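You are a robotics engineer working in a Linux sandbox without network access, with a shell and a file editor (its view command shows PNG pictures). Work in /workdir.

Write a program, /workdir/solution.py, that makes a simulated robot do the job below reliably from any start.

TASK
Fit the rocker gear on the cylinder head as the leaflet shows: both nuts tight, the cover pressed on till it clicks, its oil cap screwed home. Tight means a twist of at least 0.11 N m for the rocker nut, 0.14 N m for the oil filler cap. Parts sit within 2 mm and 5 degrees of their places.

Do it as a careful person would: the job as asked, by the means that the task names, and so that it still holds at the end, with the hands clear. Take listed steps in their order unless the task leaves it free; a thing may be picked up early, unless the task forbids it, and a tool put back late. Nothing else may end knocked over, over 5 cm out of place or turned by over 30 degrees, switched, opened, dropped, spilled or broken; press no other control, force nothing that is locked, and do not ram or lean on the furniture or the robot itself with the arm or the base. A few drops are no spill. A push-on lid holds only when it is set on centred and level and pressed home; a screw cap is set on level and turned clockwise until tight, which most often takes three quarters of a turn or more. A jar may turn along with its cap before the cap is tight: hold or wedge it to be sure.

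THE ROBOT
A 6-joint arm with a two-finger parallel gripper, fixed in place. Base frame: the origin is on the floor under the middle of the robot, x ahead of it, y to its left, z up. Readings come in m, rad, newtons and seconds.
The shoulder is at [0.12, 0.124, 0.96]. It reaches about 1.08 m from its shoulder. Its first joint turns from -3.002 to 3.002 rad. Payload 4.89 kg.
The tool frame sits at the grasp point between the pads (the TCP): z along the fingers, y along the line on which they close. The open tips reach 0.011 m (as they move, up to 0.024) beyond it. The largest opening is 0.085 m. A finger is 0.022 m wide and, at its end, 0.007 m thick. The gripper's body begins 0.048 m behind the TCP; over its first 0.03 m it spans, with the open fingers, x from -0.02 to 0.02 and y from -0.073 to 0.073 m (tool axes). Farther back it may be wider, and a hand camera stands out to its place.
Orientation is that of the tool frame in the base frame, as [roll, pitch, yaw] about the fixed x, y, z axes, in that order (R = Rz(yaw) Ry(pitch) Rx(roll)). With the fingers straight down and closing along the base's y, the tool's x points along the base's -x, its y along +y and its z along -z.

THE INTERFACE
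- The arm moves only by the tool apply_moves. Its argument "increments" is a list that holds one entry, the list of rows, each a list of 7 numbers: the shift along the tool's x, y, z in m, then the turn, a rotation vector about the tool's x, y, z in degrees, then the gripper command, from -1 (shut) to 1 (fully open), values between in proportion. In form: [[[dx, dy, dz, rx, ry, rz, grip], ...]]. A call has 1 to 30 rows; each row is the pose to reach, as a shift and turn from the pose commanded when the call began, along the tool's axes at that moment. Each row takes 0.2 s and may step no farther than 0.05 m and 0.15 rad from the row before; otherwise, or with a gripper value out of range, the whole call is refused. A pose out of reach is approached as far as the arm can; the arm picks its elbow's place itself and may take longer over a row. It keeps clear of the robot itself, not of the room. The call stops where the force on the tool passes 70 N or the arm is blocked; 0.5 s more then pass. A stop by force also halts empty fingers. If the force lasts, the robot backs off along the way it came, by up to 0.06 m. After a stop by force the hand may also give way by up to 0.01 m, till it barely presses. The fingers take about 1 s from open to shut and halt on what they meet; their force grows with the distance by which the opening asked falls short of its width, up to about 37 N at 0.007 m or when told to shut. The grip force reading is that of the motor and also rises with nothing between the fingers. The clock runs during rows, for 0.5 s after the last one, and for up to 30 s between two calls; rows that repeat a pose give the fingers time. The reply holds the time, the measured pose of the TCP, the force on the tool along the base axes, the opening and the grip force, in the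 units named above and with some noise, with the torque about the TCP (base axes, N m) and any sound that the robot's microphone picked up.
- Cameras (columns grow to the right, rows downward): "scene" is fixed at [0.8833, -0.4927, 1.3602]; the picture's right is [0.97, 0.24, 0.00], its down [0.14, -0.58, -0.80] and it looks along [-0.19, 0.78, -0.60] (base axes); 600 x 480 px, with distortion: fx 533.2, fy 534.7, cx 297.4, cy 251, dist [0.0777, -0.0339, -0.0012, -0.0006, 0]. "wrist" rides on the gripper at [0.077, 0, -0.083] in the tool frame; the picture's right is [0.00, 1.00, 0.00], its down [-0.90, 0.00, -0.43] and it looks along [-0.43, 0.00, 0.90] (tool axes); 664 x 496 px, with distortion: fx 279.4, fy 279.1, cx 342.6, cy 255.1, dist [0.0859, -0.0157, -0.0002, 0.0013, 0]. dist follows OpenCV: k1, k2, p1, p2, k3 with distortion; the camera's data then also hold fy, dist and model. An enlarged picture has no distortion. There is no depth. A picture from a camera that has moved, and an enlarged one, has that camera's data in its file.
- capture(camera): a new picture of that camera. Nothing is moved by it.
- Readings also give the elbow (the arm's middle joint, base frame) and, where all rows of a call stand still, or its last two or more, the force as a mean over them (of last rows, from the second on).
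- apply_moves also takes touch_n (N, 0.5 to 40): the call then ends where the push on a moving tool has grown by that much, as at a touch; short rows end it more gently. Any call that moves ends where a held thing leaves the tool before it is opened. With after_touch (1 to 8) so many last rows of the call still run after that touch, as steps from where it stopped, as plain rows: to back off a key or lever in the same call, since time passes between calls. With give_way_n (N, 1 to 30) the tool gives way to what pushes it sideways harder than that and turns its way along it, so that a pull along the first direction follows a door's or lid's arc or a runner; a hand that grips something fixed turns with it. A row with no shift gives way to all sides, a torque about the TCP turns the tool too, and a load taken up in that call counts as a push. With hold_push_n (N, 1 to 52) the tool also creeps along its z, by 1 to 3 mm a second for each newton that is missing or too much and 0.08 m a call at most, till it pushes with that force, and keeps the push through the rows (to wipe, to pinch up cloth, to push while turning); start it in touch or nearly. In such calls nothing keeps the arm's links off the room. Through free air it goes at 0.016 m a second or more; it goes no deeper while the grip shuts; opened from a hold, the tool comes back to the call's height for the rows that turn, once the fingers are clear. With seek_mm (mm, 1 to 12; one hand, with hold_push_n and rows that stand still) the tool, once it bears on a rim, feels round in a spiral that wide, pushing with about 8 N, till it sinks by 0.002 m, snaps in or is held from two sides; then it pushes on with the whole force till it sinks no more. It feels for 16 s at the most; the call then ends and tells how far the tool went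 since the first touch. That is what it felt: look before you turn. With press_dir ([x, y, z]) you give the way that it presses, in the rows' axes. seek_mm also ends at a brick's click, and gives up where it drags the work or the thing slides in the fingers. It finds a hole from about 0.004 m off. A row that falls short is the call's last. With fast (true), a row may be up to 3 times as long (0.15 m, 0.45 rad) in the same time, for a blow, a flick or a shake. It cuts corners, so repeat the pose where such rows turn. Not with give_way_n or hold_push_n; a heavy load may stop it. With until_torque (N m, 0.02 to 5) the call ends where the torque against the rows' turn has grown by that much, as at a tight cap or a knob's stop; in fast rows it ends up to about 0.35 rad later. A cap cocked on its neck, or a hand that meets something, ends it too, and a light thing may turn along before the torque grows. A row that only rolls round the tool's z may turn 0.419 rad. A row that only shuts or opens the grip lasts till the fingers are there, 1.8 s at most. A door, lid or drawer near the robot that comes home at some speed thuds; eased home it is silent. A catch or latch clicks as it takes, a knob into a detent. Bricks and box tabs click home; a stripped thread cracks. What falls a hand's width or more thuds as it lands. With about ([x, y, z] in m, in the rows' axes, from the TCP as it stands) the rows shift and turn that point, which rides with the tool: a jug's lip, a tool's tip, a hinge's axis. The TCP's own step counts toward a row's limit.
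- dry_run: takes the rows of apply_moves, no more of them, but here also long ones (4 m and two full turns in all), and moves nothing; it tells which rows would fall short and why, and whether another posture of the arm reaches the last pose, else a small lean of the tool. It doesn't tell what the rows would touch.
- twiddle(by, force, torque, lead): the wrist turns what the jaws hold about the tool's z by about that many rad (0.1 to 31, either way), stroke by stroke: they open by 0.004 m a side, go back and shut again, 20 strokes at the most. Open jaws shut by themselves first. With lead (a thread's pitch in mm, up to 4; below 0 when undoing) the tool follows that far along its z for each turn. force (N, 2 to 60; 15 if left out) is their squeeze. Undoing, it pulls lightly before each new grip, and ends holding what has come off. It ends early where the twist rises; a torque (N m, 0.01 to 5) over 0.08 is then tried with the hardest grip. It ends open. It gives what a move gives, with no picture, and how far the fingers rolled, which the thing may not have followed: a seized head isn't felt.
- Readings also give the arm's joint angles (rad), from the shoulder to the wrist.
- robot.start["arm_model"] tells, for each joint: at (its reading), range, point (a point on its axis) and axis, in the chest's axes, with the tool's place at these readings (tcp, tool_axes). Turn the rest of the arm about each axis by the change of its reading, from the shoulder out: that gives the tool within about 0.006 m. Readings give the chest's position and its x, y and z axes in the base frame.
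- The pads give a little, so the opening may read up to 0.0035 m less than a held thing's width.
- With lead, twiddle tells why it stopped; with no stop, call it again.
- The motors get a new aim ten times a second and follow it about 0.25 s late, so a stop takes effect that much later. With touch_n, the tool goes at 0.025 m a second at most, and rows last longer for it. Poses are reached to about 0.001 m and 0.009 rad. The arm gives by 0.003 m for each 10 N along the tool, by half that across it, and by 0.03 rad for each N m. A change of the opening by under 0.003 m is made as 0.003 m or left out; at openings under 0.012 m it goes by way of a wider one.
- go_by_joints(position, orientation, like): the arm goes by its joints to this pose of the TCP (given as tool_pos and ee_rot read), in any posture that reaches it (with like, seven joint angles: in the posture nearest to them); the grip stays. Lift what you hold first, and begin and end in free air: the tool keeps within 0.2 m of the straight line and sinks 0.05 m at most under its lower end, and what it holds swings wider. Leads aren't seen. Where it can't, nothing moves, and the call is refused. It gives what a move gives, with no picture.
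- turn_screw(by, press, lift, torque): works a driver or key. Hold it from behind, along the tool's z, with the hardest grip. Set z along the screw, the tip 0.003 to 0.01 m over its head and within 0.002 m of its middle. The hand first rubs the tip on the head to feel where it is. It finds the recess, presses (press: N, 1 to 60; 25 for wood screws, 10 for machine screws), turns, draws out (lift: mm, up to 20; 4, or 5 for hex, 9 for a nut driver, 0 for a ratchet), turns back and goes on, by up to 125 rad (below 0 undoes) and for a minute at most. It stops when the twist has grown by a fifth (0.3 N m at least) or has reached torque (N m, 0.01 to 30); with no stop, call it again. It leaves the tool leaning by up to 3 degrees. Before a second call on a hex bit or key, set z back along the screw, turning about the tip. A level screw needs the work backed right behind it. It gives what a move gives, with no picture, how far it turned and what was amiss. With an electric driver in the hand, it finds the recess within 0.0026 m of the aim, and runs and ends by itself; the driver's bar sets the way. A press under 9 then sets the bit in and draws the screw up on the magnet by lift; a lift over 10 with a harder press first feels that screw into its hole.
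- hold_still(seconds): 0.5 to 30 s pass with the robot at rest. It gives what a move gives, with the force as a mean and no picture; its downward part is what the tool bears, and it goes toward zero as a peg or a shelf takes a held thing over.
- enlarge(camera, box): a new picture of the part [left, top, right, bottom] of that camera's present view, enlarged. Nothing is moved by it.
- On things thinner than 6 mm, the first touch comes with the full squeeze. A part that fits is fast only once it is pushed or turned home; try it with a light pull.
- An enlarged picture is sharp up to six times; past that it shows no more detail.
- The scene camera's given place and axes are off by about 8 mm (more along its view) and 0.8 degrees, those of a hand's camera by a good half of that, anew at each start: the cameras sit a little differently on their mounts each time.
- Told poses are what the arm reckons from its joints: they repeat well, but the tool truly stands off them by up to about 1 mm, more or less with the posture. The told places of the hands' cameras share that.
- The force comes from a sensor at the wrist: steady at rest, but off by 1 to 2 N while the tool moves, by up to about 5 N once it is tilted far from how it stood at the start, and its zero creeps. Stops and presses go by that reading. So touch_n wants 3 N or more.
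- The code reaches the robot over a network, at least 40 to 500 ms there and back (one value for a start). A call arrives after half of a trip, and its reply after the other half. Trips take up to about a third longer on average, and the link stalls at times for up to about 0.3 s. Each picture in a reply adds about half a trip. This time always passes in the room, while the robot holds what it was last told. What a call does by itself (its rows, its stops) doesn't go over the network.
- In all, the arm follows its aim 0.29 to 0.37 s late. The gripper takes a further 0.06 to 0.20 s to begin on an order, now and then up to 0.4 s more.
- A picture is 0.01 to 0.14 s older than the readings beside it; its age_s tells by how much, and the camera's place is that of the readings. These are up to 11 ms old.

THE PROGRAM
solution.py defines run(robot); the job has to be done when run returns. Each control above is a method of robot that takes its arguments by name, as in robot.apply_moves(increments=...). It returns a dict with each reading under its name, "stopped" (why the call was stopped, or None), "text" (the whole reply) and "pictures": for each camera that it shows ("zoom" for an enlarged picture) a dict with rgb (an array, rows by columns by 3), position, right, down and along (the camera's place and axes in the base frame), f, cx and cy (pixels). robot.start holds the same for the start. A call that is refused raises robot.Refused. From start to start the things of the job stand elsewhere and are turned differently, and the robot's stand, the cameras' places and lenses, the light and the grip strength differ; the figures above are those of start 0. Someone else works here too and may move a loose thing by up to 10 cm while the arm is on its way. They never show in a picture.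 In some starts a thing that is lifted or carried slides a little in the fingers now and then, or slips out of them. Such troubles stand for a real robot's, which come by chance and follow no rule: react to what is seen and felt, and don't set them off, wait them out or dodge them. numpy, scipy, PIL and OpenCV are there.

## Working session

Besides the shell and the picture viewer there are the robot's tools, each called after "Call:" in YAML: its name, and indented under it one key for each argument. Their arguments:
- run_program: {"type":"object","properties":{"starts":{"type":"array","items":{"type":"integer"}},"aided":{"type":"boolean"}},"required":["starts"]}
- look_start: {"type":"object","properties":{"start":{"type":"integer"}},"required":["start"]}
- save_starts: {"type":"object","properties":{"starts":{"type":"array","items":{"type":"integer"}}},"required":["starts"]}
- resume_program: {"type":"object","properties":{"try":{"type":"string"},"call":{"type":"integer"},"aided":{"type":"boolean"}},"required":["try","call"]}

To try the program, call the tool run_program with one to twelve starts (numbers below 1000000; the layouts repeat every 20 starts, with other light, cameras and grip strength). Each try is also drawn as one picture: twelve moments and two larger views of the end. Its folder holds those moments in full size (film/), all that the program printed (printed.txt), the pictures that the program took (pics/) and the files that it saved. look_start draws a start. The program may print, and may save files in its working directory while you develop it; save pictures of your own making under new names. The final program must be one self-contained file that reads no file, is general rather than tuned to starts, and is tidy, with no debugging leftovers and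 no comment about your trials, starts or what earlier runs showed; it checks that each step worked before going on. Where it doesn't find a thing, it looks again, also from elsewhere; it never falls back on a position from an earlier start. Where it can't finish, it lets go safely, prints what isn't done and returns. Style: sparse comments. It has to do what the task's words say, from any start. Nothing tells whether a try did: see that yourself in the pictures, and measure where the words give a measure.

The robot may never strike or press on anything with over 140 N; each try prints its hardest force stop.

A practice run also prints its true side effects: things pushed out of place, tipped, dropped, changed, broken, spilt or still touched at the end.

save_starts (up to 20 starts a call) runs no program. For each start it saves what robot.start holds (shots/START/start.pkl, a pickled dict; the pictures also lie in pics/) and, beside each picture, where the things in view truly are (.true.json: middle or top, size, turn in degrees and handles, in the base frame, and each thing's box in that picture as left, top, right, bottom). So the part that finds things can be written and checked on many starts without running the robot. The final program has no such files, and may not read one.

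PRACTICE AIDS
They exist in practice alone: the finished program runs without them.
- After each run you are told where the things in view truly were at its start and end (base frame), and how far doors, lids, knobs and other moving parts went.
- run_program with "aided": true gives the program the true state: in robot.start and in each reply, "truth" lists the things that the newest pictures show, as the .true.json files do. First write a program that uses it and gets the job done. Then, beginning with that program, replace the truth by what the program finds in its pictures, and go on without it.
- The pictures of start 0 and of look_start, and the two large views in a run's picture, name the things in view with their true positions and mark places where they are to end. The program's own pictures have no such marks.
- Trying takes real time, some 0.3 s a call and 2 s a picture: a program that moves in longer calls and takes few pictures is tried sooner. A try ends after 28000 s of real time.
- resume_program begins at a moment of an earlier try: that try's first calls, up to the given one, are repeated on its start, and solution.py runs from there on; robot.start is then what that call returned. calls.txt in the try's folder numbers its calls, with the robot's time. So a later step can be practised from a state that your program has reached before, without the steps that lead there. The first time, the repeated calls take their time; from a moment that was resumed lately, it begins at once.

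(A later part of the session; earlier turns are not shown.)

```bash
cd /workdir && sed -n 1,520p solution.py
```

```text
"""Fits the rocker gear on the cylinder head: guide plate, pushrods, rocker arms, pivot balls,
nuts, gasket, cover and oil cap. Parts are found by fitting edge models to the pictures."""
from collections import namedtuple
from copy import copy
from functools import lru_cache

import cv2
import numpy as np
from scipy.linalg import block_diag
from scipy.optimize import least_squares
from scipy.spatial.transform import Rotation

MM = 1e-3
UP = np.array([0.0, 0.0, 1.0])
rad = np.radians
norm = np.linalg.norm


# ---------------------------------------------------------------- poses

def unit(v):
    return v / max(norm(v), 1e-12)


def turn(v):
    return cv2.Rodrigues(np.asarray(v, float))[0]


def turn_of(R):
    return Rotation.from_matrix(R).as_rotvec()


def pose(p=(0, 0, 0), R=None):
    T = np.eye(4)
    T[:3, 3] = p
    if R is not None:
        T[:3, :3] = R
    return T


def flat(x, y, z, yaw=0.0):
    return pose((x, y, z), turn((0, 0, yaw)))


def mm(x, y, z, yaw=0.0):
    return flat(x * MM, y * MM, z * MM, yaw)


def inv(T):
    return pose(-T[:3, :3].T @ T[:3, 3], T[:3, :3].T)


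def apply(T, points):
    return np.asarray(points) @ T[:3, :3].T + T[:3, 3]


def moved(T, shift):
    return pose(T[:3, 3] + shift, T[:3, :3])


def nudged(T, x):
    """T shifted by x[:3] and turned about its own origin by x[3:], both in the outer axes."""
    return pose(T[:3, 3] + x[:3], turn(x[3:6]) @ T[:3, :3])


def gap(A, B):
    return np.r_[B[:3, 3] - A[:3, 3], turn_of(B[:3, :3] @ A[:3, :3].T)]


def yaw_of(T):
    return np.arctan2(T[1, 0] - T[0, 1], T[0, 0] + T[1, 1])


def tilt_of(T):
    return np.arccos(np.clip(T[2, 2], -1, 1))


def angle(a, b):
    return np.arctan2(norm(np.cross(a, b)), a @ b)


def wrap(a, period=2 * np.pi):
    return (a + period / 2) % period - period / 2


def swing(a, b):
    """The least turn that takes direction a to direction b."""
    axis = np.cross(a, b)
    if norm(axis) < 1e-9 and a @ b < 0:
        axis = np.cross(a, (0.6, 0.64, 0.48))
    return turn(unit(axis) * angle(a, b))


# ---------------------------------------------------------------- solids (drawn in mm)

def disc(r, x=0, y=0, n=32):
    a = np.arange(n) * 2 * np.pi / n
    r = r * (1 + (np.pi / n) ** 2 / 3)
    return np.c_[x + r * np.cos(a), y + r * np.sin(a)]


def oblong(w, h, r=0, x=0, y=0):
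    a = np.linspace(0, np.pi / 2, 6 if r else 1)
    return np.vstack([np.c_[x + sx * (w / 2 - r) + r * np.cos(a + k * np.pi / 2),
                            y + sy * (h / 2 - r) + r * np.sin(a + k * np.pi / 2)]
                      for k, (sx, sy) in enumerate(((1, 1), (-1, 1), (-1, -1), (1, -1)))])


def hexagon(flats, x=0, y=0):
    a = np.arange(6) * np.pi / 3
    return np.c_[x + flats / 3 ** 0.5 * np.cos(a), y + flats / 3 ** 0.5 * np.sin(a)]


class Solid:
    """A convex outline drawn out from z0 to z1. `show` names the edges that pictures show:
    t top, b bottom, s sides."""

    def __init__(self, outline, z0, z1, show="ts", top=None, holes=(), frame=None):
        top = outline if top is None else top
        frame = np.eye(4) if frame is None else frame
        self.low = apply(frame, np.c_[outline, np.full(len(outline), z0)] * MM)
        self.high = apply(frame, np.c_[top, np.full(len(top), z1)] * MM)
        side = np.cross(np.roll(self.low, -1, 0) - self.low, self.high - self.low)
        self.side = side / norm(side, axis=1)[:, None]
        axis = frame[:3, 2]
        self.normals = np.vstack([self.side, axis, -axis])
        self.offsets = np.r_[(self.side * self.low).sum(1), axis @ self.high[0], -axis @ self.low[0]]
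        corners = np.r_[self.low, self.high]
        self.least, self.most = corners.min(0), corners.max(0)
        self.middle, self.radius = (self.least + self.most) / 2, norm(self.most - self.least) / 2
        self.show, self.holes = show, list(holes)

    def span(self, points, rays, grow):
        room = self.offsets + grow - points @ self.normals.T
        rate = rays @ self.normals.T
        t = room / np.where(np.abs(rate) < 1e-12, 1e-12, rate)
        return np.where(rate < 0, t, -np.inf).max(1), np.where(rate >= 0, t, np.inf).min(1)

    def blocks(self, points, rays, grow):
        hit = np.zeros(len(points), bool)
        d = self.middle - points
        along = np.clip((d * rays).sum(1) / (rays * rays).sum(1), 0, 1)
        near = np.flatnonzero(norm(d - along[:, None] * rays, axis=1) < self.radius + grow)
        if len(near):
            t0, t1 = self.span(points[near], rays[near], grow)
            t0, t1 = np.maximum(t0, 0), np.minimum(t1, 1)
            inside = t0 < t1
            for hole in self.holes:
                h0, h1 = hole.span(points[near], rays[near], abs(grow))
                inside &= ~((h0 <= t0) & (h1 >= t1))
            hit[near] = inside
        return hit

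    def distance(self, points):
        d = (points @ self.normals.T - self.offsets).max(1)
        for hole in self.holes:
            d = np.maximum(d, -(points @ hole.normals[:-2].T - hole.offsets[:-2]).max(1))
        return d

    def skin(self, step):
        """Points all over the surface, about step apart."""
        def between(a, b):
            return np.linspace(a, b, int(np.ceil(norm(b - a, axis=-1).max() / step)) + 1)

        rings = np.r_[between(self.low, self.high),
                      between(self.low, self.low * 0 + self.low.mean(0)),
                      between(self.high, self.high * 0 + self.high.mean(0))]
        points = between(rings, np.roll(rings, 1, 1)).reshape(-1, 3)
        points = points[np.unique(np.round(points / step * 1.5), axis=0, return_index=True)[1]]
        points = np.r_[points, self.low, self.high]
        return points[self.distance(points) < 1e-5]


class Model:
    """step: the spacing of edge points; halo: how much more it hides; rough: how far its true edges stray."""

    def __init__(self, *solids, step=1.0, halo=-0.15, rough=0.25):
        self.solids, self.step, self.halo, self.rough = solids, step * MM, halo * MM, rough * MM
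        edges = []
        for solid in solids:
            for s in [solid] + solid.holes:
                none = np.zeros((len(s.low), 6))
                for key, ring in (("t", s.high), ("b", s.low)):
                    if key in s.show:
                        edges.append(np.c_[ring, np.roll(ring, -1, 0), none])
                if "s" in s.show:
                    edges.append(np.c_[s.low, s.high, s.side, np.roll(s.side, 1, 0)])
        edges = np.vstack(edges) if edges else np.zeros((0, 12))
        self.a, self.b, self.n1, self.n2 = np.split(edges, 4, axis=1)
        self.sharp = (self.n1 * self.n2).sum(1) < 0.8
        self.length = norm(self.b - self.a, axis=1)
        self.corners = np.vstack([np.vstack([s.low, s.high]) for s in solids])
        self.middle = (self.corners.min(0) + self.corners.max(0)) / 2
        self.radius = norm(self.corners - self.middle, axis=1).max()

    def hides(self, points, eye, grow=-0.15 * MM):
        hidden = np.zeros(len(points), bool)
        for solid in self.solids:
            rest = np.flatnonzero(~hidden)
            hidden[rest] = solid.blocks(points[rest], eye - points[rest], grow)
        return hidden

    def distance(self, points, far):
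        """Each point's distance from the model, or far where it is more than that."""
        d = np.full(len(points), far)
        for solid in self.solids:
            near = ((points > solid.least - far) & (points < solid.most + far)).all(1)
            if near.any():
                d[near] = np.minimum(d[near], solid.distance(points[near]))
        return d

    @lru_cache(None)
    def skin(self, step=4.0):
        return np.vstack([solid.skin(step * MM) for solid in self.solids])

    @lru_cache(None)
    def flesh(self):
        """Points all through the inside."""
        points = np.stack(np.meshgrid(*np.linspace(self.corners.min(0), self.corners.max(0), 18)[1:-1].T), -1).reshape(-1, 3)
        return points[self.distance(points, MM) < 0][::3]

    def edge_points(self, eye, step=None):
        """Points on the edges that are seen from eye, and the edges' directions there."""
        ray = eye - self.a
        drawn = np.flatnonzero(self.sharp | ((ray * self.n1).sum(1) * (ray * self.n2).sum(1) < 0))
        ends = np.cumsum(self.length[drawn])
        step = step or self.step
        at = np.arange(step / 2, ends[-1], step)
        k = np.searchsorted(ends, at)
        edge = drawn[k]
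        share = 1 - (ends[k] - at) / self.length[edge]
        way = self.b[edge] - self.a[edge]
        points = self.a[edge] + share[:, None] * way
        seen = ~self.hides(points, eye)
        return points[seen], (way / self.length[edge, None])[seen]


# ---------------------------------------------------------------- the things and the hand

SIDEWAYS = pose(R=np.array([[0, 0, 1], [1, 0, 0], [0, 1, 0.0]]))
STUD_TOP, RIM_TOP, BOARD_THICKNESS = 116, 71, 12


def head_model():
    solids = [Solid(oblong(160, 132, 8), 0, 8, "t"),
              Solid(oblong(112, 98, 10), 8, 60, "t", holes=[Solid(disc(4, x, 23), 8, 60, "t") for x in (-22, 22)]),
              Solid(oblong(92, 78, 7), 60, RIM_TOP, "tb", holes=[Solid(oblong(86, 72, 4), 60, RIM_TOP, "t")]),
              Solid(oblong(12, 40, 0, 0, -65), 26, 40, "")]
    for x in (-22, 22):
        solids += [Solid(disc(3.8, x, 3), 66, STUD_TOP - 1, "s"),
                   Solid(disc(3.8, x, 3), STUD_TOP - 1, STUD_TOP, "t", top=disc(2.8, x, 3)),
                   Solid(disc(7.4, x, 3), 60, 65.8, "t"),
                   Solid(disc(11, x, -21), 85, 87.5, "t"), Solid(disc(10, x, -21, 12), 60, 85, ""),
                   Solid(disc(3.1, x, -21), 87.5, 94, "t"), Solid(oblong(11.7, 4.6, 0, x, 30.6), 60, 65.7, "t")]
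    return Model(*solids, step=2)


def board_model():
    solids = [Solid(oblong(730, 340), -BOARD_THICKNESS, 0, "t"), Solid(oblong(730, 10, 0, 0, 165), 0, 18, "t")]
    solids += [Solid(oblong(28, 28, 2, x, -105), 0, 30, "t", holes=[Solid(disc(4.5, x, -105), 0, 30, "")]) for x in (-300, -245)]
    solids += [Solid(disc(7, x, -20, 12), 0, 8, "") for x in (150, 210)]
    solids += [Solid(oblong(8, 44, 0, -165 + x, -105), 0, 10, "") for x in (-11, 11)]
    solids += [Solid(oblong(8, 109, 0, -225 + x, 45), 0, 10, "") for x in (-28, 28)]
    return Model(*solids, step=6)


def arm_model():
    wall = np.array([(-28.8, 2.8), (25, 2.8), (25, 12.8), (11.2, 16.5), (-8.5, 16.5), (-28.8, 7.5)])
    return Model(Solid(oblong(16.7, 54, 0, 0, -2), 2.8, 5.05, "t", holes=[Solid(disc(4.35), 2.8, 5.05, "tb")]),
                 Solid(wall, 8.37, 10, "tb", frame=SIDEWAYS), Solid(wall, -10, -8.37, "tb", frame=SIDEWAYS),
                 Solid(oblong(16.7, 2.1, 0, 0, 23.95), 5.05, 12.5, "t"),
                 Solid(disc(5.2, 0, 18), 5.05, 9, "tb", top=disc(2, 0, 18)),
                 Solid(oblong(16, 10, 0, 0, 20), 0, 2.8, ""), Solid(oblong(16, 10, 0, 0, -24), 0, 2.8, ""), step=0.8)


def cover_model():
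    hollow = [Solid(oblong(93.4, 79.4, 5), 0, 64, "")]
    return Model(Solid(oblong(111, 97, 14), 0, 2, "t", holes=hollow), Solid(oblong(97, 83, 7), 2, 64, "bs", holes=hollow),
                 Solid(oblong(97, 83, 7), 64, 66.8, "s", top=oblong(94.7, 80.7, 6)),
                 Solid(oblong(94.7, 80.7, 6), 66.8, 68, "s", top=oblong(89, 75, 3)),
                 Solid(disc(14.9), 68, 83, "sb"),
                 Solid(disc(14.9), 83, 84, "t", top=disc(14.1), holes=[Solid(disc(11.6), 83, 84, "t")]),
                 *[Solid(oblong(66, 3, 0, 0, y), 68, 69, "t") for y in (-27, 27)], step=1.5)


HEAD, BOARD = head_model(), board_model()
SLAB = Model(BOARD.solids[0])
ROOM = Model(Solid(oblong(3000, 3000), -200, -BOARD_THICKNESS, ""),
             Solid(oblong(900, 300, 0, 0, 338), -BOARD_THICKNESS, 270, "", top=oblong(900, 300, 0, 0, 535)))
PLATE = Model(Solid(oblong(64, 38, 5), 0, 3, "tb",
                    holes=[Solid(disc(4.25, x, y), 0, 3, "tb") for x in (-22, 22) for y in (-10, 10)]),
              Solid(oblong(3.8, 29.7, 1), 3, 18, "bs"),
              Solid(oblong(3.8, 29.7, 1), 18, 19, "t", top=oblong(1.8, 27.7, 0.3)))
ROD = Model(Solid(disc(3.47), 0.6, 79.4, "s"), Solid(disc(2.9), 0, 0.6, "b", top=disc(3.47)),
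            Solid(disc(3.47), 79.4, 80, "t", top=disc(2.9)), step=0.7, rough=0.3)
ARM = arm_model()
BALL = Model(Solid(disc(7.5), 3, 10, "ts", holes=[Solid(disc(4.25), 0, 10, "t")]),
             Solid(disc(5.5), 0, 3, "b", top=disc(7.5), holes=[Solid(disc(4.25), 0, 10, "b")]), step=0.5, rough=0.3)
NUT = Model(Solid(hexagon(16), 3, 19, "tsb", holes=[Solid(disc(4.3), 0, 19, "t")]),
            Solid(disc(6.9), 0, 3, "bs", holes=[Solid(disc(4.3), 0, 19, "b")]), step=0.6)
GASKET = Model(Solid(oblong(111.3, 97.3, 14), 0, 3, "tb", holes=[Solid(oblong(93.2, 79.2, 5), 0, 3, "tb")]), step=2)
COVER = cover_model()
CAP = Model(Solid(disc(19.25), 0, 14, "sb", holes=[Solid(disc(15.6), 0, 14, "b")]), Solid(disc(19.25), 14, 16, "st"),
            Solid(disc(19.25), 16, 17, "t", top=disc(18.2)), rough=0.5)


def tip_of(opening):
    """How far the fingertips reach beyond the TCP."""
    return (np.sqrt(57.15 ** 2 - (opening / MM / 2 - 5.3) ** 2) - 32.9) * MM


def tip_corners(opening):
    return [(x, y, tip_of(opening)) for x in (-0.011, 0.011) for y in (-opening / 2, opening / 2)]


@lru_cache(None)
def hand_model(opening_mm):
    o, t = opening_mm / 2, tip_of(opening_mm * MM) / MM
    solids = []
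    for s in (-1, 1):
        def strip(width, y0, y1):
            return oblong(width, y1 - y0, 0, 0, s * (y0 + y1) / 2)

        solids += [Solid(strip(22, o, o + 6.5), t - 37, t, ""), Solid(strip(15, o + 6.5, o + 13), t - 37, t - 6, ""),
                   Solid(strip(28, o, o + 13), t - 50, t - 37, ""),
                   Solid(strip(15, o + 13, o + 26), t - 43, t - 37, "", top=strip(15, o + 13, o + 16)),
                   Solid(strip(28, 42, 63 + o / 4), -72 - o / 3, t - 43, "", top=strip(28, o + 13, o + 27)),
                   Solid(strip(38, 6, 20), -78, t - 50, "", top=strip(30, o, o + 13))]
    solids += [Solid(oblong(42, 82), -80, -47, "", top=oblong(40, 46)), Solid(disc(40, n=12), -260, -80, ""),
               Solid(oblong(26, 34, 0, -41, 0), -120, -79, "")]
    return Model(*solids, halo=1.0)


@lru_cache(None)
def hand_skin(opening_mm):
    camera = Solid(oblong(34, 28, 0, 83, 0), -112, -77), Solid(oblong(40, 14, 0, 55, 0), -122, -98)
    return np.vstack([s.skin(4 * MM if s.radius < 25 * MM else 9 * MM if s.radius < 80 * MM else 25 * MM)
                      for s in hand_model(opening_mm).solids + camera])


Grasp = namedtuple("Grasp", "tool width square cost")


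def grasps(point, lines, width, depths, cost=0.0, leans=range(-170, 181, 10), sides=(0,)):
    """Tool poses in a part's frame. The pads close on point along each line (a heading in degrees,
    or a direction), lean about it, reach depth beyond the point and stand to one side of it."""
    found = []
    for line in lines:
        across = np.array([np.cos(rad(line)), np.sin(rad(line)), 0] if np.isscalar(line) else line, float)
        straight = -UP if abs(across[2]) < 0.9 else np.array([0.0, 1.0, 0.0])
        for lean in leans:
            along = turn(across * rad(lean)) @ straight
            axes = np.c_[np.cross(across, along), across, along]
            for k, depth in enumerate(depths):
                for side in sides:
                    place = np.array(point) * MM + axes @ (side * MM, 0, depth * MM - tip_of(width * MM))
                    found.append(Grasp(pose(place, axes), width * MM, along[2] < -0.9999 and not side,
                                       cost + 0.3 * k + 0.05 * abs(side) + min(abs(lean), 50) / 60))
    return found


class Kind:
    """turns: how often the part repeats about its axis, 0 if it is round. rests: the turns (degrees)
    that lay it on a side or upside down."""

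    def __init__(self, name, model, colour, turns, rests, *grips, pitch=0, torque=0, ends_alike=False):
        self.name, self.model, self.colour, self.turns = name, model, colour, turns
        self.pitch, self.torque = pitch, torque
        self.rests = [turn(rad(r)) for r in [(0, 0, 0)] + rests]
        self.twins = [np.eye(4)] + [pose(2 * model.middle, turn(rad(UPSIDE_DOWN)))] * ends_alike
        self.holds = np.array([twin @ g.tool for twin in self.twins for g in sum(grips, [])])
        self.grasps = sum(grips, []) * len(self.twins)
        self.tools = np.array([g.tool for g in self.grasps])
        self.costs = np.array([g.cost for g in self.grasps])
        self.outermost = np.array([[(*p, 1) for p in tip_corners(g.width) + [(0.1, 0, -0.072)]] for g in self.grasps])

    @lru_cache(None)
    def tumbles(self):
        """Turns spread evenly over all the ways in which the part can lie."""
        step = rad(9 if self.model.radius > 0.03 and not self.turns else 18)
        spins = np.arange(0, 2 * np.pi / self.turns - 0.1, step) if self.turns else [0]
        return [turn(UP * heading) @ turn((tilt, 0, 0)) @ turn(UP * (spin - heading))
                for tilt in np.arange(0, np.pi / len(self.twins) + 0.01, step)
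                for heading in np.linspace(0, 2 * np.pi, max(round(2 * np.pi * np.sin(tilt) / step), 1), endpoint=False)
                for spin in spins]


ALL_ROUND, ENDWAYS = range(0, 360, 15), [(0, 0, 1), (0, 0, -1)]
ON_SIDE, UPSIDE_DOWN = (90, 0, 0), (180, 0, 0)
LEANING, SLIGHTLY = [a for a in range(-170, 181, 10) if a], (-25, -10, -5, 0, 5, 10, 25)
GUIDE_PLATE = Kind(
    "guide plate", PLATE, "grey", 2, [(0, 55, 0), (0, 152, 0)],
    *[grasps((0, y, 13), (0, 180), 3.8, (5, 2), abs(y) / 30) for y in (-8, -5, 5, 8)],
    *[grasps((x, 0, 1.5), (90, 270), 38, (2, 0), 2, LEANING, (-8, 0, 8)) for x in (-15, 0, 15)])
PUSHROD = Kind(
    "pushrod", ROD, "grey", 0, [ON_SIDE],
    grasps((0, 0, 72), ALL_ROUND, 7, (4, 2.5), 0, range(-40, 41, 10)),
    grasps((0, 0, 72), (0, 180), 7, (2.5, 1.8), 1, (-55, -45, -35, 35, 45, 55), (-9.5, 9.5)),
    *[grasps((0, 0, z), (0, 180), 7, (4, 2.3), 2, (-90, -75, -60, 60, 75, 90)) for z in (44, 56, 68, 80)], ends_alike=True)
ROCKER_ARM = Kind(
    "rocker arm", ARM, "yellow", 1, [(0, 90, 0), (0, -90, 0), UPSIDE_DOWN],
    *[grasps((0, y, 10), (0, 180), 20, (5, 2, 0), abs(y) / 20) for y in (0, -7, 7, -14, 14)],
    grasps((0, -2, 5.5), (90, 270), 54, (2, 0, -2, -4), 2, LEANING, (-6, -3, 0, 3, 6)))
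PIVOT_BALL = Kind(
    "pivot ball", BALL, "grey", 0, [ON_SIDE, UPSIDE_DOWN],
    grasps((0, 0, 7), ALL_ROUND, 15, (2.5,)),
    grasps((0, 0, 6.5), ALL_ROUND, 15, (3.5, 2.2), 1, LEANING, (-10, -8, -4, 0, 4, 8, 10)),
    grasps((0, 0, 5), ENDWAYS, 10, (5, 2), 2, ALL_ROUND, (-7, 0, 7)))
ROCKER_NUT = Kind(
    "rocker nut", NUT, "grey", 6, [ON_SIDE, UPSIDE_DOWN],
    grasps((0, 0, 12), range(30, 360, 60), 16, (5, 2, 0)),
    grasps((0, 0, 12), range(0, 360, 60), 18.4, (3, 1, -1), 1, LEANING, (-3, 0, 3)),
    grasps((0, 0, 9.5), ENDWAYS, 19, (4, 0, -3), 1, ALL_ROUND, (-6, 0, 6)), pitch=1.25, torque=0.18)
CORK_GASKET = Kind(
    "gasket", GASKET, "brown", 2, [],
    *[grasps((x, y, 1.5), lines, 9, depths, cost + shallow, SLIGHTLY)
      for x, y, lines, cost in [(x, y, (90, 270), abs(x) / 20) for x in (-25, 0, 25) for y in (-44.1, 44.1)]
      + [(x, y, (0, 180), 1 + abs(y) / 20) for x in (-51.1, 51.1) for y in (-18, 0, 18)]
      for depths, shallow in (((7.5, 5, 2.7), 0), ((0.6,), 3))],
    ends_alike=True)
ROCKER_COVER = Kind(
    "rocker cover", COVER, "red", 2, [(84, 0, 0), (0, 84, 0)],
    grasps((0, 0, 78), ALL_ROUND, 29.8, (6, 4, 2), 0, range(-50, 51, 5)))
OIL_CAP = Kind(
    "oil cap", CAP, "yellow", 0, [ON_SIDE, UPSIDE_DOWN],
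    grasps((0, 0, 10), ALL_ROUND, 38.6, (5, 2, 0)),
    grasps((0, 0, 9), ALL_ROUND, 38.6, (2, -1), 1, LEANING, (-7, 7)),
    grasps((0, 0, 8.5), ENDWAYS, 17, (8, 2), 2, ALL_ROUND), pitch=3, torque=0.22)

# entry: the height over the seat at which the part meets the head; release: where it is let go
Step = namedtuple("Step", "kind seat entry release")
STEPS = [Step(GUIDE_PLATE, mm(0, 13, 66), 50 * MM, 0),
         *[Step(PUSHROD, mm(x, 23, 14), 55 * MM, 0) for x in (-22, 22)],
         *[Step(ROCKER_ARM, mm(x, 3, 91.2), 22 * MM, 0) for x in (-22, 22)],
         *[Step(PIVOT_BALL, mm(x, 3, 96.2), 19.8 * MM, 10 * MM) for x in (-22, 22)],
         *[Step(ROCKER_NUT, mm(x, 3, 106.2), 9.8 * MM, 0) for x in (-22, 22)],
         Step(CORK_GASKET, mm(0, 0, 60), 11 * MM, 19 * MM),
         Step(ROCKER_COVER, mm(0, 0, 63), 8 * MM, 0),
         Step(OIL_CAP, mm(0, 0, 138.5), 8.5 * MM, 0)]
ON_STANDS = [(GUIDE_PLATE, mm(-165, -105, 10)), (CORK_GASKET, mm(-225, 45, 10)),
             (PUSHROD, mm(-300, -105, 0)), (PUSHROD, mm(-245, -105, 0)),
             (PIVOT_BALL, mm(150, -20, 8)), (PIVOT_BALL, mm(210, -20, 8))]
LOOSE = [ROCKER_COVER, OIL_CAP, ROCKER_ARM, ROCKER_ARM, ROCKER_NUT, ROCKER_NUT]


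# ---------------------------------------------------------------- pictures and edge fitting

def hidden(points, eye, things):
    hid = np.zeros(len(points), bool)
    for model, place in things:
        if hid.all():
            break
        back = inv(place)
        rest, origin = apply(back, points[~hid]), apply(back, eye)
        centre = rest.mean(0)
        ray = origin - centre
        nearest = centre + ray * np.clip((model.middle - centre) @ ray / (ray @ ray), 0, 1)
        if norm(nearest - model.middle) < model.radius + norm(rest - centre, axis=1).max():
            hid[~hid] = model.hides(rest, origin, model.halo)
    return hid


class View:
    """A picture with its camera; `mount` corrects the camera's told pose."""

    def __init__(self, picture, mount=None):
        self.rgb = picture["rgb"]
        self.size = np.array(self.rgb.shape[1::-1])
        axes = np.array([picture["right"], picture["down"], picture["along"]], float).T
        self.told = pose(picture["position"], Rotation.from_matrix(axes).as_matrix())
        self.f = np.array([picture["f"], picture.get("fy", picture["f"])])
        self.c = np.array([picture["cx"], picture["cy"]])
        self.dist = np.array(picture.get("dist", np.zeros(5)), float)
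        self.tool, self.framed, self.hand = None, None, []
        self.slopes, self.maps = {}, {}
        self.correct(np.eye(4) if mount is None else mount)

    def correct(self, mount):
        self.T = self.told @ mount
        self.eye = self.T[:3, 3]

    def project(self, points, T=None):
        T = self.T if T is None else T
        q = (np.asarray(points) - T[:3, 3]) @ T[:3, :3]
        xy = q[..., :2] / np.maximum(q[..., 2:], 1e-3)
        if self.dist.any():
            k1, k2, p1, p2, _ = self.dist
            x, y = xy[..., 0], xy[..., 1]
            r2 = np.minimum(x * x + y * y, 3.0)
            k = 1 + k1 * r2 + k2 * r2 * r2
            xy = np.stack([x * k + 2 * p1 * x * y + p2 * (r2 + 2 * x * x),
                           y * k + p1 * (r2 + 2 * y * y) + 2 * p2 * x * y], -1)
        return xy * self.f + self.c

    def motion(self, points):
        """How each point's pixel moves as the point shifts along x, y and z."""
        return (self.project(points[:, None] + 1e-5 * np.eye(3)) - self.project(points)[:, None]).swapaxes(1, 2) / 1e-5

    def rays(self, pixels):
        xy = (np.asarray(pixels, float).reshape(-1, 1, 2) - self.c) / self.f
        if self.dist.any():
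            xy = cv2.undistortPoints(xy, np.eye(3), self.dist)
        return np.c_[xy[:, 0], np.ones(len(xy))] @ self.T[:3, :3].T

    def on_level(self, pixels, z):
        rays = self.rays(pixels)
        return self.eye + rays * ((z - self.eye[2]) / np.minimum(rays[:, 2], -1e-3))[:, None]

    def within(self, pixels, border=3):
        return ((pixels > border) & (pixels < self.size - 1 - border)).all(-1)

    def scale(self, point):
        return self.f[0] / max((point - self.eye) @ self.T[:3, 2], 0.05)

    def only(self, mask):
        """This view with all but the mask blurred away."""
        view, keep = copy(self), cv2.GaussianBlur(cv2.dilate(mask, np.ones((9, 9))), (0, 0), 2)[..., None]
        view.rgb, view.slopes, view.maps = keep * self.rgb + (1 - keep) * cv2.GaussianBlur(self.rgb, (0, 0), 8), {}, {}
        return view
```

```bash
cd /workdir && sed -n 520,1010p solution.py
```

```text
    def slope(self, blur):
        """Colour gradients of the picture's logarithm, scaled so that a step gives its height."""
        if blur not in self.slopes:
            image = np.log(cv2.GaussianBlur(self.rgb.astype(np.float32), (0, 0), blur) + 25)
            gain = 2.5 * np.hypot(blur, 0.9) / 8
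            self.slopes[blur] = [cv2.Sobel(image, cv2.CV_32F, k, 1 - k) * np.float32(gain) for k in (1, 0)]
        return self.slopes[blur]

    def edge_strength(self, pixels, normals, blur):
        """How strong an edge runs square to the normals at the pixels (points by steps by 2)."""
        gx, gy = (cv2.remap(g, pixels.astype(np.float32), None, cv2.INTER_LINEAR) for g in self.slope(blur))
        nx, ny = normals[:, 0, None, None], normals[:, 1, None, None]
        across = norm(gx * nx + gy * ny, axis=-1)
        along = norm(gy * nx - gx * ny, axis=-1)
        return across, across * np.clip(1.15 - 1.6 * along / (across + 1e-6), 0, 1)

    def outline(self, model, T, others=(), step=None):
        """The model's visible edge points with their pixels and their normals in the picture."""
        points, ways = model.edge_points(apply(inv(T), self.eye), step)
        world = apply(T, points)
        pixels = self.project(world)
        keep = self.within(pixels)
        keep[keep] = ~hidden(world[keep], self.eye, list(others) + self.hand)
        ahead = self.project(world + 1e-4 * ways @ T[:3, :3].T) - pixels
        length = norm(ahead, axis=1)
        keep &= length > 0.3e-4 * self.scale(apply(T, model.middle))
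        return points[keep], pixels[keep], ahead[keep][:, ::-1] * (1, -1) / length[keep, None]

    def match(self, model, T, reach, others=()):
        """For each edge point, the nearest good edge in the picture within reach (m)."""
        scale = self.scale(apply(T, model.middle))
        reach = max(reach * scale, 2.5)
        blur = 0.8 if reach < 9 else 1.5 if reach < 22 else 2.5
        points, pixels, normals = self.outline(model, T, others, max(model.step, 2.5 / scale))
        if not len(points):
            return points, normals, np.zeros(0), np.zeros(0)
        steps = np.linspace(-reach, reach, 2 * int(min(reach * 1.5, 24)) + 1)
        raw, good = self.edge_strength(pixels[:, None] + steps[:, None] * normals[:, None], normals, blur)
        peak = (raw[:, 1:-1] >= raw[:, :-2]) & (raw[:, 1:-1] > raw[:, 2:])
        good = good[:, 1:-1]
        merit = peak * good / (good + 0.15) * np.exp(-1.2 * (steps[1:-1] / reach) ** 2)
        k, rows = merit.argmax(1), np.arange(len(points))
        before, at, after = raw[rows, k], raw[rows, k + 1], raw[rows, k + 2]
        fine = np.clip(0.5 * (before - after) / np.minimum(before - 2 * at + after, -1e-9), -0.5, 0.5)
        offset = steps[k + 1] + fine * (steps[1] - steps[0])
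        weight = np.clip((good[rows, k] - 0.03) / 0.09, 0, 1) * peak[rows, k]
        return points, normals / scale, weight, offset / scale

    def edge_maps(self, shrink):
        """For eight directions, where edges run that way, in the picture made smaller by shrink."""
        if shrink not in self.maps:
            size = np.round(self.size / shrink).astype(int)
            image = cv2.resize(self.rgb.astype(np.float32), tuple(size), interpolation=cv2.INTER_AREA)
            image = np.log(cv2.GaussianBlur(image, (0, 0), 0.6) + 25)
            gx, gy = (cv2.Scharr(image, cv2.CV_32F, k, 1 - k) / 14 for k in (1, 0))
            a, b = (gx * gx - gy * gy).sum(2), (2 * gx * gy).sum(2)
            height, way = np.sqrt(np.hypot(a, b)), np.arctan2(b, a)
            height = np.maximum(height - 0.5 * cv2.blur(height, (5, 5)) - 0.015, 0)
            height = height / (height + 0.06)
            maps = np.zeros((8, size[1] + 2, size[0] + 2), np.float32)
            for k in range(8):
                m = height * np.maximum(np.cos(way - k * np.pi / 4), 0).astype(np.float32) ** 2
                m = cv2.GaussianBlur(cv2.dilate(m, np.ones((3, 3))), (0, 0), 0.9)
                maps[k, 1:-1, 1:-1] = m - 0.6 * cv2.blur(m, (17, 17))
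            self.maps[shrink] = maps, size / self.size
        return self.maps[shrink]

    def slide(self, model, T, shifts, grain, others):
        """The summed edge evidence for the model at each shift, and the number of points summed."""
        points, pixels, normals = self.outline(model, T, others, max(model.length.sum() / 260, grain))
        if not len(points):
            return np.zeros(len(shifts)), 0
        world = apply(T, points)
        maps, zoom = self.edge_maps(max(1.0, round(grain * self.scale(world.mean(0)) / 0.75) / 2))
        moves = (self.motion(world) * zoom[:, None]).astype(np.float32) @ shifts.T.astype(np.float32)
        u, v = (moves + ((pixels + 0.5) * zoom + 1).astype(np.float32)[..., None]).astype(int).swapaxes(0, 1)
        way = np.rint(np.arctan2(normals[:, 1], normals[:, 0]) * 8 / np.pi).astype(int) % 8
        return maps[way[:, None], v.clip(0, maps.shape[1] - 1), u.clip(0, maps.shape[2] - 1)].sum(0), len(pixels)


# quality: the share of the edge points that lie on edges; weakest: that share for the direction in which it is least
Fit = namedtuple("Fit", "T quality weakest points")


def spread(shift, tilt, axes=np.eye(3)):
    """A pose's weight as a guess, from its errors along (mm) and about (degrees) the axes."""
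    W = np.zeros((6, 6))
    W[:3, :3] = axes @ np.diag((np.ones(3) * shift * MM) ** -2.0) @ axes.T
    W[3:, 3:] = axes @ np.diag(rad(np.ones(3) * tilt) ** -2.0) @ axes.T
    return W


FREE = spread(20, 30)


def edge_equations(view, model, T, reach, others):
    points, normals, weight, offset = view.match(model, T, reach, others)
    world = apply(T, points)
    pull = (view.motion(world) * normals[..., None]).sum(1)
    near = max(model.rough, 1.0 / view.scale(apply(T, model.middle)))
    good = weight * np.exp(-0.5 * (offset / near) ** 2)
    return world, pull, offset, weight * min(1, 300 / max(len(points), 1)), good


def solve(J, offset, weight, reach, W, away):
    x = np.zeros(J.shape[1])
    for _ in range(4):
        w = weight / (1 + ((J @ x - offset) / (0.4 * reach)) ** 2) ** 2 / (0.2 * MM + 0.3 * reach) ** 2
        x = np.linalg.solve(J.T @ (J * w[:, None]) + W, J.T @ (w * offset) + W @ away)
    return x


def fit(model, T, views, W=FREE, others=(), reaches=(2, 1.4, 1, 0.7, 0.5, 0.4), guess=None):
    """Moves the model till its edges lie on those in the pictures; guess pulls with weight W."""
    guess = T if guess is None else guess
    for reach in np.array(reaches) * MM:
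        world, pull, offset, weight, good = map(np.concatenate, zip(*[edge_equations(v, model, T, reach, others) for v in views]))
        J = np.c_[pull, np.cross(world - T[:3, 3], pull)]
        T = nudged(T, solve(J, offset, weight, reach, W, gap(T, guess)))
    quality = good.sum() / max(len(good), 25)
    shares = np.linalg.solve(pull.T @ pull + 3 * np.eye(3), pull.T @ (pull * good[:, None]) + 3 * quality * np.eye(3))
    return Fit(T, quality, np.linalg.eigvals(shares).real.min(), len(good))


def fit_mount(T, views, mount):
    """Fits the head's pose and the camera's true place on its mount together. Returns the quality, too."""
    start, W = T, block_diag(spread(20, (0.2, 0.2, 5)), spread(10, 1))
    for reach in np.array((2, 1.4, 1, 0.7, 0.5, 0.4, 0.4, 0.3)) * MM:
        rows, quality = [], []
        for view in views:
            view.correct(mount)
            world, pull, offset, weight, good = edge_equations(view, HEAD, T, reach, ())
            axes = view.told[:3, :3]
            rows.append(np.c_[pull, np.cross(world - T[:3, 3], pull),
                              -pull @ axes, -np.cross(world - view.eye, pull) @ axes, offset, weight])
            quality.append(good.sum() / max(len(good), 25))
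        rows = np.vstack(rows)
        x = solve(rows[:, :12], rows[:, 12], rows[:, 13], reach, W, np.r_[gap(T, start), gap(mount, np.eye(4))])
        T, mount = nudged(T, x[:6]), nudged(mount, x[6:])
    return np.median(quality), mount, T


def grid(x, y, z, step, axes=np.eye(3)):
    """Shifts of up to x, y, z mm along the axes."""
    spans = [np.arange(-int(r / s), int(r / s) + 1) * s for r, s in zip((x, y, z), np.ones(3) * step)]
    return np.stack(np.meshgrid(*spans), -1).reshape(-1, 3) * MM @ axes.T


def search(model, poses, views, shifts, grain, others=(), keep=4):
    """The best of the poses, each at the shift where the pictures bear it out most."""
    found = []
    for T in poses:
        sums, counts = zip(*[view.slide(model, T, shifts, grain * MM, others) for view in views])
        score = sum(sums) / (sum(counts) + 12 * len(views))
        found.append((score.max(), moved(T, shifts[score.argmax()])))
    return sorted(found, key=lambda f: -f[0])[:keep]


# ---------------------------------------------------------------- the arm

class Trouble(Exception):
    pass


class Stuck(Exception):
    """A trouble that another try won't mend."""


CAMERA = pose((0.077, 0, -0.083), turn((0, -np.arcsin(0.43), 0)) @ turn((0, 0, np.pi / 2)))
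WIDEST = 0.085
ROLL_LIMIT = 2.9
AHEAD, SWING = rad(7), rad(113)  # swung farther to either side, the arm meets the robot's stand
Posture = namedtuple("Posture", "stretch swung rear roll level joints")


class Arm:
    def __init__(self, robot):
        self.robot = robot
        model = robot.start["arm_model"]
        point, axis = np.array(model["point"]) + robot.start["chest position"], np.array(model["axis"])
        self.base = point[0]
        self.upper, self.fore = (norm(np.cross(point[b] - point[a], axis[1])) for a, b in ((1, 3), (3, 4)))
        self.side = (point[5] - point[0]) @ axis[1]
        self.wrist = abs((point[6] - point[5]) @ axis[5])
        self.hand = (np.add(model["tcp"], robot.start["chest position"]) - point[5]) @ axis[6]
        self.grip, self.holding, self.heard = 1.0, False, ""
        self.lens, self.mount = View(robot.start["pictures"]["wrist"]), np.eye(4)
        self.read(robot.start)
        self.aim = self.tool
        self.bias = self.lens.told[:3, 3] - (self.tool @ CAMERA)[:3, 3]

    def read(self, reply):
        self.reply = reply
        self.tool = pose(reply["tool_pos"], Rotation.from_euler("xyz", reply["ee_rot"]).as_matrix())
        self.force, self.opening = np.array(reply["force"]), reply["opening"]
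        self.heard += reply["text"].partition("heard:")[2]
        return reply

    def posture(self, T):
        """For tool poses: the share of the arm's length that they need, how far it swings aside, how far the upper
        arm leans back, the last joint's angle, the tool's x where that angle is zero, and the wrist's joints."""
        z = T[..., :3, 2]
        knuckle = T[..., :3, 3] - self.hand * z
        d = knuckle - self.base
        reach = np.maximum(np.hypot(d[..., 0], d[..., 1]), self.side)
        heading = np.arctan2(d[..., 1], d[..., 0]) - np.arcsin(self.side / reach)
        hinge = np.stack([-np.sin(heading), np.cos(heading), 0 * heading], -1)
        level = np.cross(hinge, z)
        level = level / np.maximum(norm(level, axis=-1, keepdims=True), 1e-9)
        wrist = knuckle + self.wrist * level
        d = wrist - self.side * hinge - self.base
        span = norm(d, axis=-1)
        bend = np.arccos(np.clip((self.upper ** 2 + span ** 2 - self.fore ** 2) / (2 * self.upper * span), -1, 1))
        rear = bend - np.arctan2((d * np.cross(hinge, UP)).sum(-1), d[..., 2])
        roll = np.arctan2(-(T[..., :3, 1] * level).sum(-1), (T[..., :3, 0] * level).sum(-1))
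        return Posture(span / (self.upper + self.fore), heading - AHEAD, rear, roll, level,
                       np.stack([knuckle, wrist, d + self.base], -2))

    def strain(self, T):
        """What a tool pose costs; infinite where the arm can't take it."""
        stretch, swung, rear, roll, _, _ = self.posture(T)
        lean = np.arccos(np.clip(-T[..., 2, 2], -1, 1))
        cost = (0.6 * lean ** 2 + 0.03 * roll ** 2 + np.maximum(np.abs(roll) - 2.6, 0)
                + 25 * np.maximum(stretch - 0.965, 0) + 10 * np.maximum(0.35 - stretch, 0) + 5 * np.maximum(rear, 0))
        possible = ((0.28 < stretch) & (stretch < 0.992) & (np.abs(swung) < SWING) & (rear < rad(10))
                    & (np.abs(roll) < ROLL_LIMIT) & (lean < rad(56)))
        return np.where(possible, cost, np.inf)

    def rolled(self, place, z, roll):
        level = self.posture(pose(place, np.c_[z, z, z])).level
        x = turn(z * roll) @ level
        return pose(place, np.c_[x, np.cross(z, x), z])

    def within_reach(self, T):
        """T, moved sideways, towards the robot or away from it as far as the arm needs."""
        inward = unit((self.base - T[:3, 3]) * (1, 1, 0))
        for _ in range(200):
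            stretch, swung = self.posture(T)[:2]
            if abs(swung) > SWING + 0.015:
                T = moved(T, np.cross(UP, inward) * 0.003 * np.sign(swung))
            elif not 0.27 < stretch < 0.994:
                T = moved(T, inward * 0.003 * np.sign(stretch - 0.5))
            else:
                break
        return T

    def line(self, A, B, step=0.04):
        """Poses from A to B, turning the way that the last joint allows."""
        roll_a, roll_b = self.posture(A).roll, self.posture(B).roll
        lean = turn_of(swing(A[:3, 2], B[:3, 2]))
        count = int(np.ceil(max(norm(B[:3, 3] - A[:3, 3]) / step, (abs(roll_b - roll_a) + norm(lean)) / 0.13, 1)))
        while True:
            poses = [self.rolled(A[:3, 3] + s * (B[:3, 3] - A[:3, 3]), turn(s * lean) @ A[:3, 2],
                                 roll_a + s * (roll_b - roll_a)) for s in np.arange(1, count + 1) / count]
            if max(norm(gap(a, b)[3:]) for a, b in zip([A] + poses, poses)) < 0.145:
                return poses
            count += 1 + count // 8

    def follow(self, poses, **options):
        """Sends the poses as rows. Returns whether a touch or a twist that was asked for ended it."""
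        for k in range(0, len(poses), 30):
            steps = [inv(self.aim) @ T for T in poses[k:k + 30]]
            rows = [[float(v) for v in (*S[:3, 3], *np.degrees(turn_of(S[:3, :3])), self.grip)] for S in steps]
            reply = self.read(self.robot.apply_moves(increments=[rows], **options))
            self.aim = poses[k:k + 30][-1]
            off = gap(self.aim, self.tool)
            if reply["stopped"] or "out of reach" in reply["text"]:
                self.aim = self.tool
            elif norm(self.force) < 4:
                self.aim = nudged(self.aim, (0.3 if norm(off[:3]) < 0.004 else 0.9) * off)
            why = reply["stopped"] or ""
            if self.holding and ("left" in why or "slip" in why or self.opening < (self.grip + 1) * WIDEST / 2 + 0.0007):
                self.holding = False
                raise Trouble("the part left the fingers")
            if "as was asked" in why:
                return True
            if why or "out of reach" in reply["text"]:
                raise Trouble("the arm was stopped: " + (why or "out of reach"))
        return False

    def go(self, *targets, step=0.04, rest=1, **options):
        poses = [self.aim]
        for T in targets:
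            poses += [self.within_reach(P) for P in self.line(poses[-1], T, step)]
        return self.follow(self.line(*poses[:2], 1.1 * step) + poses[2:] + poses[-1:] * rest, **options)

    def shift(self, by, **options):
        return self.go(moved(self.aim, by), **options)

    def close_in(self, T, point, way, strides=(4, 2.7, 1.3, 0), **options):
        """Comes to T along way in short strides, correcting a point of the tool after each."""
        for stride in strides:
            target = moved(T, way * stride * MM)
            if self.go(target, step=0.005, rest=2, **options):
                return True
            self.aim = moved(self.aim, 0.4 * (apply(self.tool, point) - apply(self.aim, point)))
        return False

    def jaws(self, opening):
        self.grip = float(np.clip(2 * opening / WIDEST - 1, -1, 1))
        self.follow([self.aim] * 3)

    def call(self, name, **arguments):
        reply = self.read(getattr(self.robot, name)(**arguments))
        self.aim = self.tool
        return reply

    def picture(self, points=None):
        """A picture from the hand's camera, enlarged to show the points if they are given."""
        size, reply = self.lens.size, None
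        if points is not None:
            pixels = self.lens.project(points, self.tool @ CAMERA @ self.mount)
            low, high = np.clip(pixels.min(0), 0, size), np.clip(pixels.max(0), 0, size)
            half = size / 2 * max(((high - low) / size).max() * 1.06, 1 / 6)
            if half[0] < 0.42 * size[0]:
                middle = np.clip((low + high) / 2, half, size - half)
                reply = self.robot.enlarge(camera="wrist", box=[int(v) for v in (*(middle - half), *(middle + half))])
        reply = reply or self.robot.capture(camera="wrist")
        if "tool_pos" in reply:
            self.read(reply)
        view = View(reply["pictures"].get("zoom") or reply["pictures"]["wrist"])
        self.bias = 0.85 * self.bias + 0.15 * (view.told[:3, 3] - (self.tool @ CAMERA)[:3, 3])
        view.told = moved(view.told, -self.bias)
        view.tool, view.framed = view.told @ inv(CAMERA), points
        view.hand = [(hand_model(round(self.opening / MM)), view.tool)]
        view.correct(self.mount)
        return view

    def scene(self):
        return View(self.robot.capture(camera="scene")["pictures"]["scene"])


# ---------------------------------------------------------------- the bench and the ways about it

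class Thing:
    def __init__(self, kind, T):
        self.kind, self.model, self.T = kind, kind.model, T
        self.stand = T if kind in (PUSHROD, CORK_GASKET) else None
        self.step, self.lost, self.guesses, self.nudges = None, False, [], 0
        self.rests = kind.rests if kind is ROCKER_NUT else kind.rests[:1]

    @property
    def middle(self):
        return apply(self.T, self.model.middle)


Plan = namedtuple("Plan", "grasp pick goal spare")
CARRY_HEIGHT, CARRY_STEP = 0.035, 0.02


def distances(points, solids, far=0.03):
    centre = points.mean(0)
    radius = norm(points - centre, axis=1).max()
    least = np.full(len(points), far)
    for model, T in solids:
        if norm(apply(T, model.middle) - centre) < radius + model.radius + far:
            least = np.minimum(least, model.distance(apply(inv(T), points), far))
    return least


def clearance(points, solids, slack=0.0):
    return (distances(points, solids, 0.03 + np.max(slack)) - slack).min()


def way_up(tool):
    """The steepest way out of a grasp that keeps the pads in their planes."""
    return unit(UP - tool[:3, 1] * tool[2, 1])


def lowest(model, T):
    return apply(T, model.corners)[:, 2].min()


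def stood(model, R, place):
    """The model turned by R, its middle over place and its lowest point on it."""
    T = pose(place - R @ model.middle, R)
    return moved(T, UP * (place[2] - lowest(model, T)))


def spun(T, count):
    return [T @ flat(0, 0, 0, 2 * np.pi * k / count) for k in range(count)]


class Bench:
    def __init__(self, robot):
        self.arm = Arm(robot)
        self.board = self.head = None
        self.things, self.references, self.tried = [], [], []
        self.held = self.in_hand = None

    def solids(self, *without):
        fixed = [(ROOM, self.board), (BOARD, self.board), (HEAD, self.head)]
        parts = [(t.model, t.T) for t in self.things if not t.lost and t is not self.held and t not in without]
        return [(model, T) for model, T in fixed + parts if T is not None]

    def doubles(self, thing, T):
        """The other parts of its kind that are taken to lie where the thing would with that pose."""
        return [t for t in self.things if t.kind is thing.kind and not (t is thing or t.lost)
                and norm(t.middle - apply(T, thing.model.middle)) < 0.012]

    def room(self, tool, opening, solids):
        """The hand's and the wrist's clearance; more is asked of them the farther from the fingertips."""
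        skin = hand_skin(round(opening / MM))
        slack = 0.06 * np.maximum(-skin[:, 2] - 0.01, 0)
        return min(clearance(apply(tool, skin), solids, slack),
                   clearance(self.arm.posture(tool).joints, solids[:1], 0.07))

    def room_to_grip(self, tool, width, spare, solids):
        rise = way_up(tool)
        least = self.room(tool, width, solids)
        for height in (0, 0.008, 0.02, 0.04):
            if least > 0:
                least = min(least, self.room(moved(tool, rise * height), width + 2 * spare, solids) + height / 10)
        return least

    def travel(self, goal):
        """Takes the empty hand to a pose in free air, over whatever stands between."""
        arm, solids = self.arm, self.solids()
        start = arm.aim
        level = max(start[2, 3], goal[2, 3])
        if norm(goal[:2, 3] - start[:2, 3]) > 0.17:
            level = max(level, self.board[2, 3] + 0.125)
        for level in level + np.arange(0, 0.3, 0.015):
            a, b = (moved(T, UP * (level - T[2, 3])) for T in (start, goal))
            if all(self.room(arm.within_reach(T), arm.opening, solids) > 0.012 for T in arm.line(a, b, 0.012)):
                break
        arm.go(a, b, goal)

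    def carry(self, goal):
        """Takes the held part to a pose, unhurried and no higher than what stands between asks for."""
        arm, solids, skin = self.arm, self.solids(), self.held.model.skin(6)

        def height(T):
            T = moved(T, UP * (self.board[2, 3] + CARRY_HEIGHT - lowest(self.held.model, T @ self.in_hand)))
            while min(self.room(T, arm.opening, solids), clearance(apply(T @ self.in_hand, skin), solids)) < 0.014:
                T = moved(T, UP * 0.008)
            return T[2, 3]

        way = [arm.aim] + [arm.within_reach(T) for T in arm.line(arm.aim, goal, CARRY_STEP)]
        heights = np.pad([height(T) for T in way], 1, "edge")
        heights = np.max([heights[:-2], heights[1:-1], heights[2:]], 0)
        arm.go(*[moved(T, UP * (z - T[2, 3])) for T, z in zip(way, heights)], goal, step=CARRY_STEP * 1.01)

    def plan(self, thing, goals, lift, square=False):
        """The best grasp that suits the part both where it lies and at one of the goals; one that was
        tried before counts as worse."""
        arm, kind = self.arm, thing.kind
        solids = self.solids(thing)

        def strain(tools, outermost, floor, rise):
            raised = tools.copy()
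            raised[..., 2, 3] += rise
            above = (tools[..., None, 2, :] * outermost).sum(-1).min(-1) > min(floor, self.board[2, 3]) + 0.0008
            return np.where(above, np.maximum(arm.strain(tools), arm.strain(raised)), np.inf)

        picks = thing.T @ kind.holds
        first = kind.costs + strain(picks, kind.outermost, lowest(thing.model, thing.T), 0.04)
        for T in self.tried:
            apart = norm(picks[:, :3, 3] - T[:3, 3], axis=1) / 0.005 + norm(np.cross(picks[:, :3, 1], T[:3, 1]), axis=1) / 0.3
            first += np.exp(-apart ** 2)
        if square:
            first[[not g.square for g in kind.grasps]] = np.inf
        usable = np.flatnonzero(np.isfinite(first))
        costs = first[usable, None] + strain(np.array(goals)[None] @ kind.tools[usable, None],
                                             kind.outermost[usable, None], np.inf, lift)
        at_pick, at_goal, best, least = {}, {}, None, np.inf
        for index in np.argsort(costs, axis=None):
            row, column = divmod(index, len(goals))
            if costs[row, column] >= least or len(at_pick) + len(at_goal) > (60 if best else 400):
                break
            grasp, pick = kind.grasps[usable[row]], picks[usable[row]]
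            if row not in at_pick:
                at_pick[row] = max((min(self.room_to_grip(pick, grasp.width, spare, solids), 0.7 * spare), spare)
                                   for spare in (0.008, 0.004))
            room, spare = at_pick[row]
            if room < 0.0008:
                continue
            put = goals[column] @ grasp.tool
            key = tuple(np.round(put[:3].ravel(), 3))
            if key not in at_goal:
                at_goal[key] = self.room_to_grip(put, grasp.width, 0.004, solids)
            room = min(room, at_goal[key])
            cost = costs[row, column] + 600 * max(0.0025 - room, 0)
            if room >= 0.0008 and cost < least:
                best, least = Plan(grasp, pick, goals[column], spare), cost
        return best

    def free_spots(self, thing):
        """Places on the board with room all round, the handiest first."""
        spots = apply(self.board, grid(300, 120, 0, 20))
```

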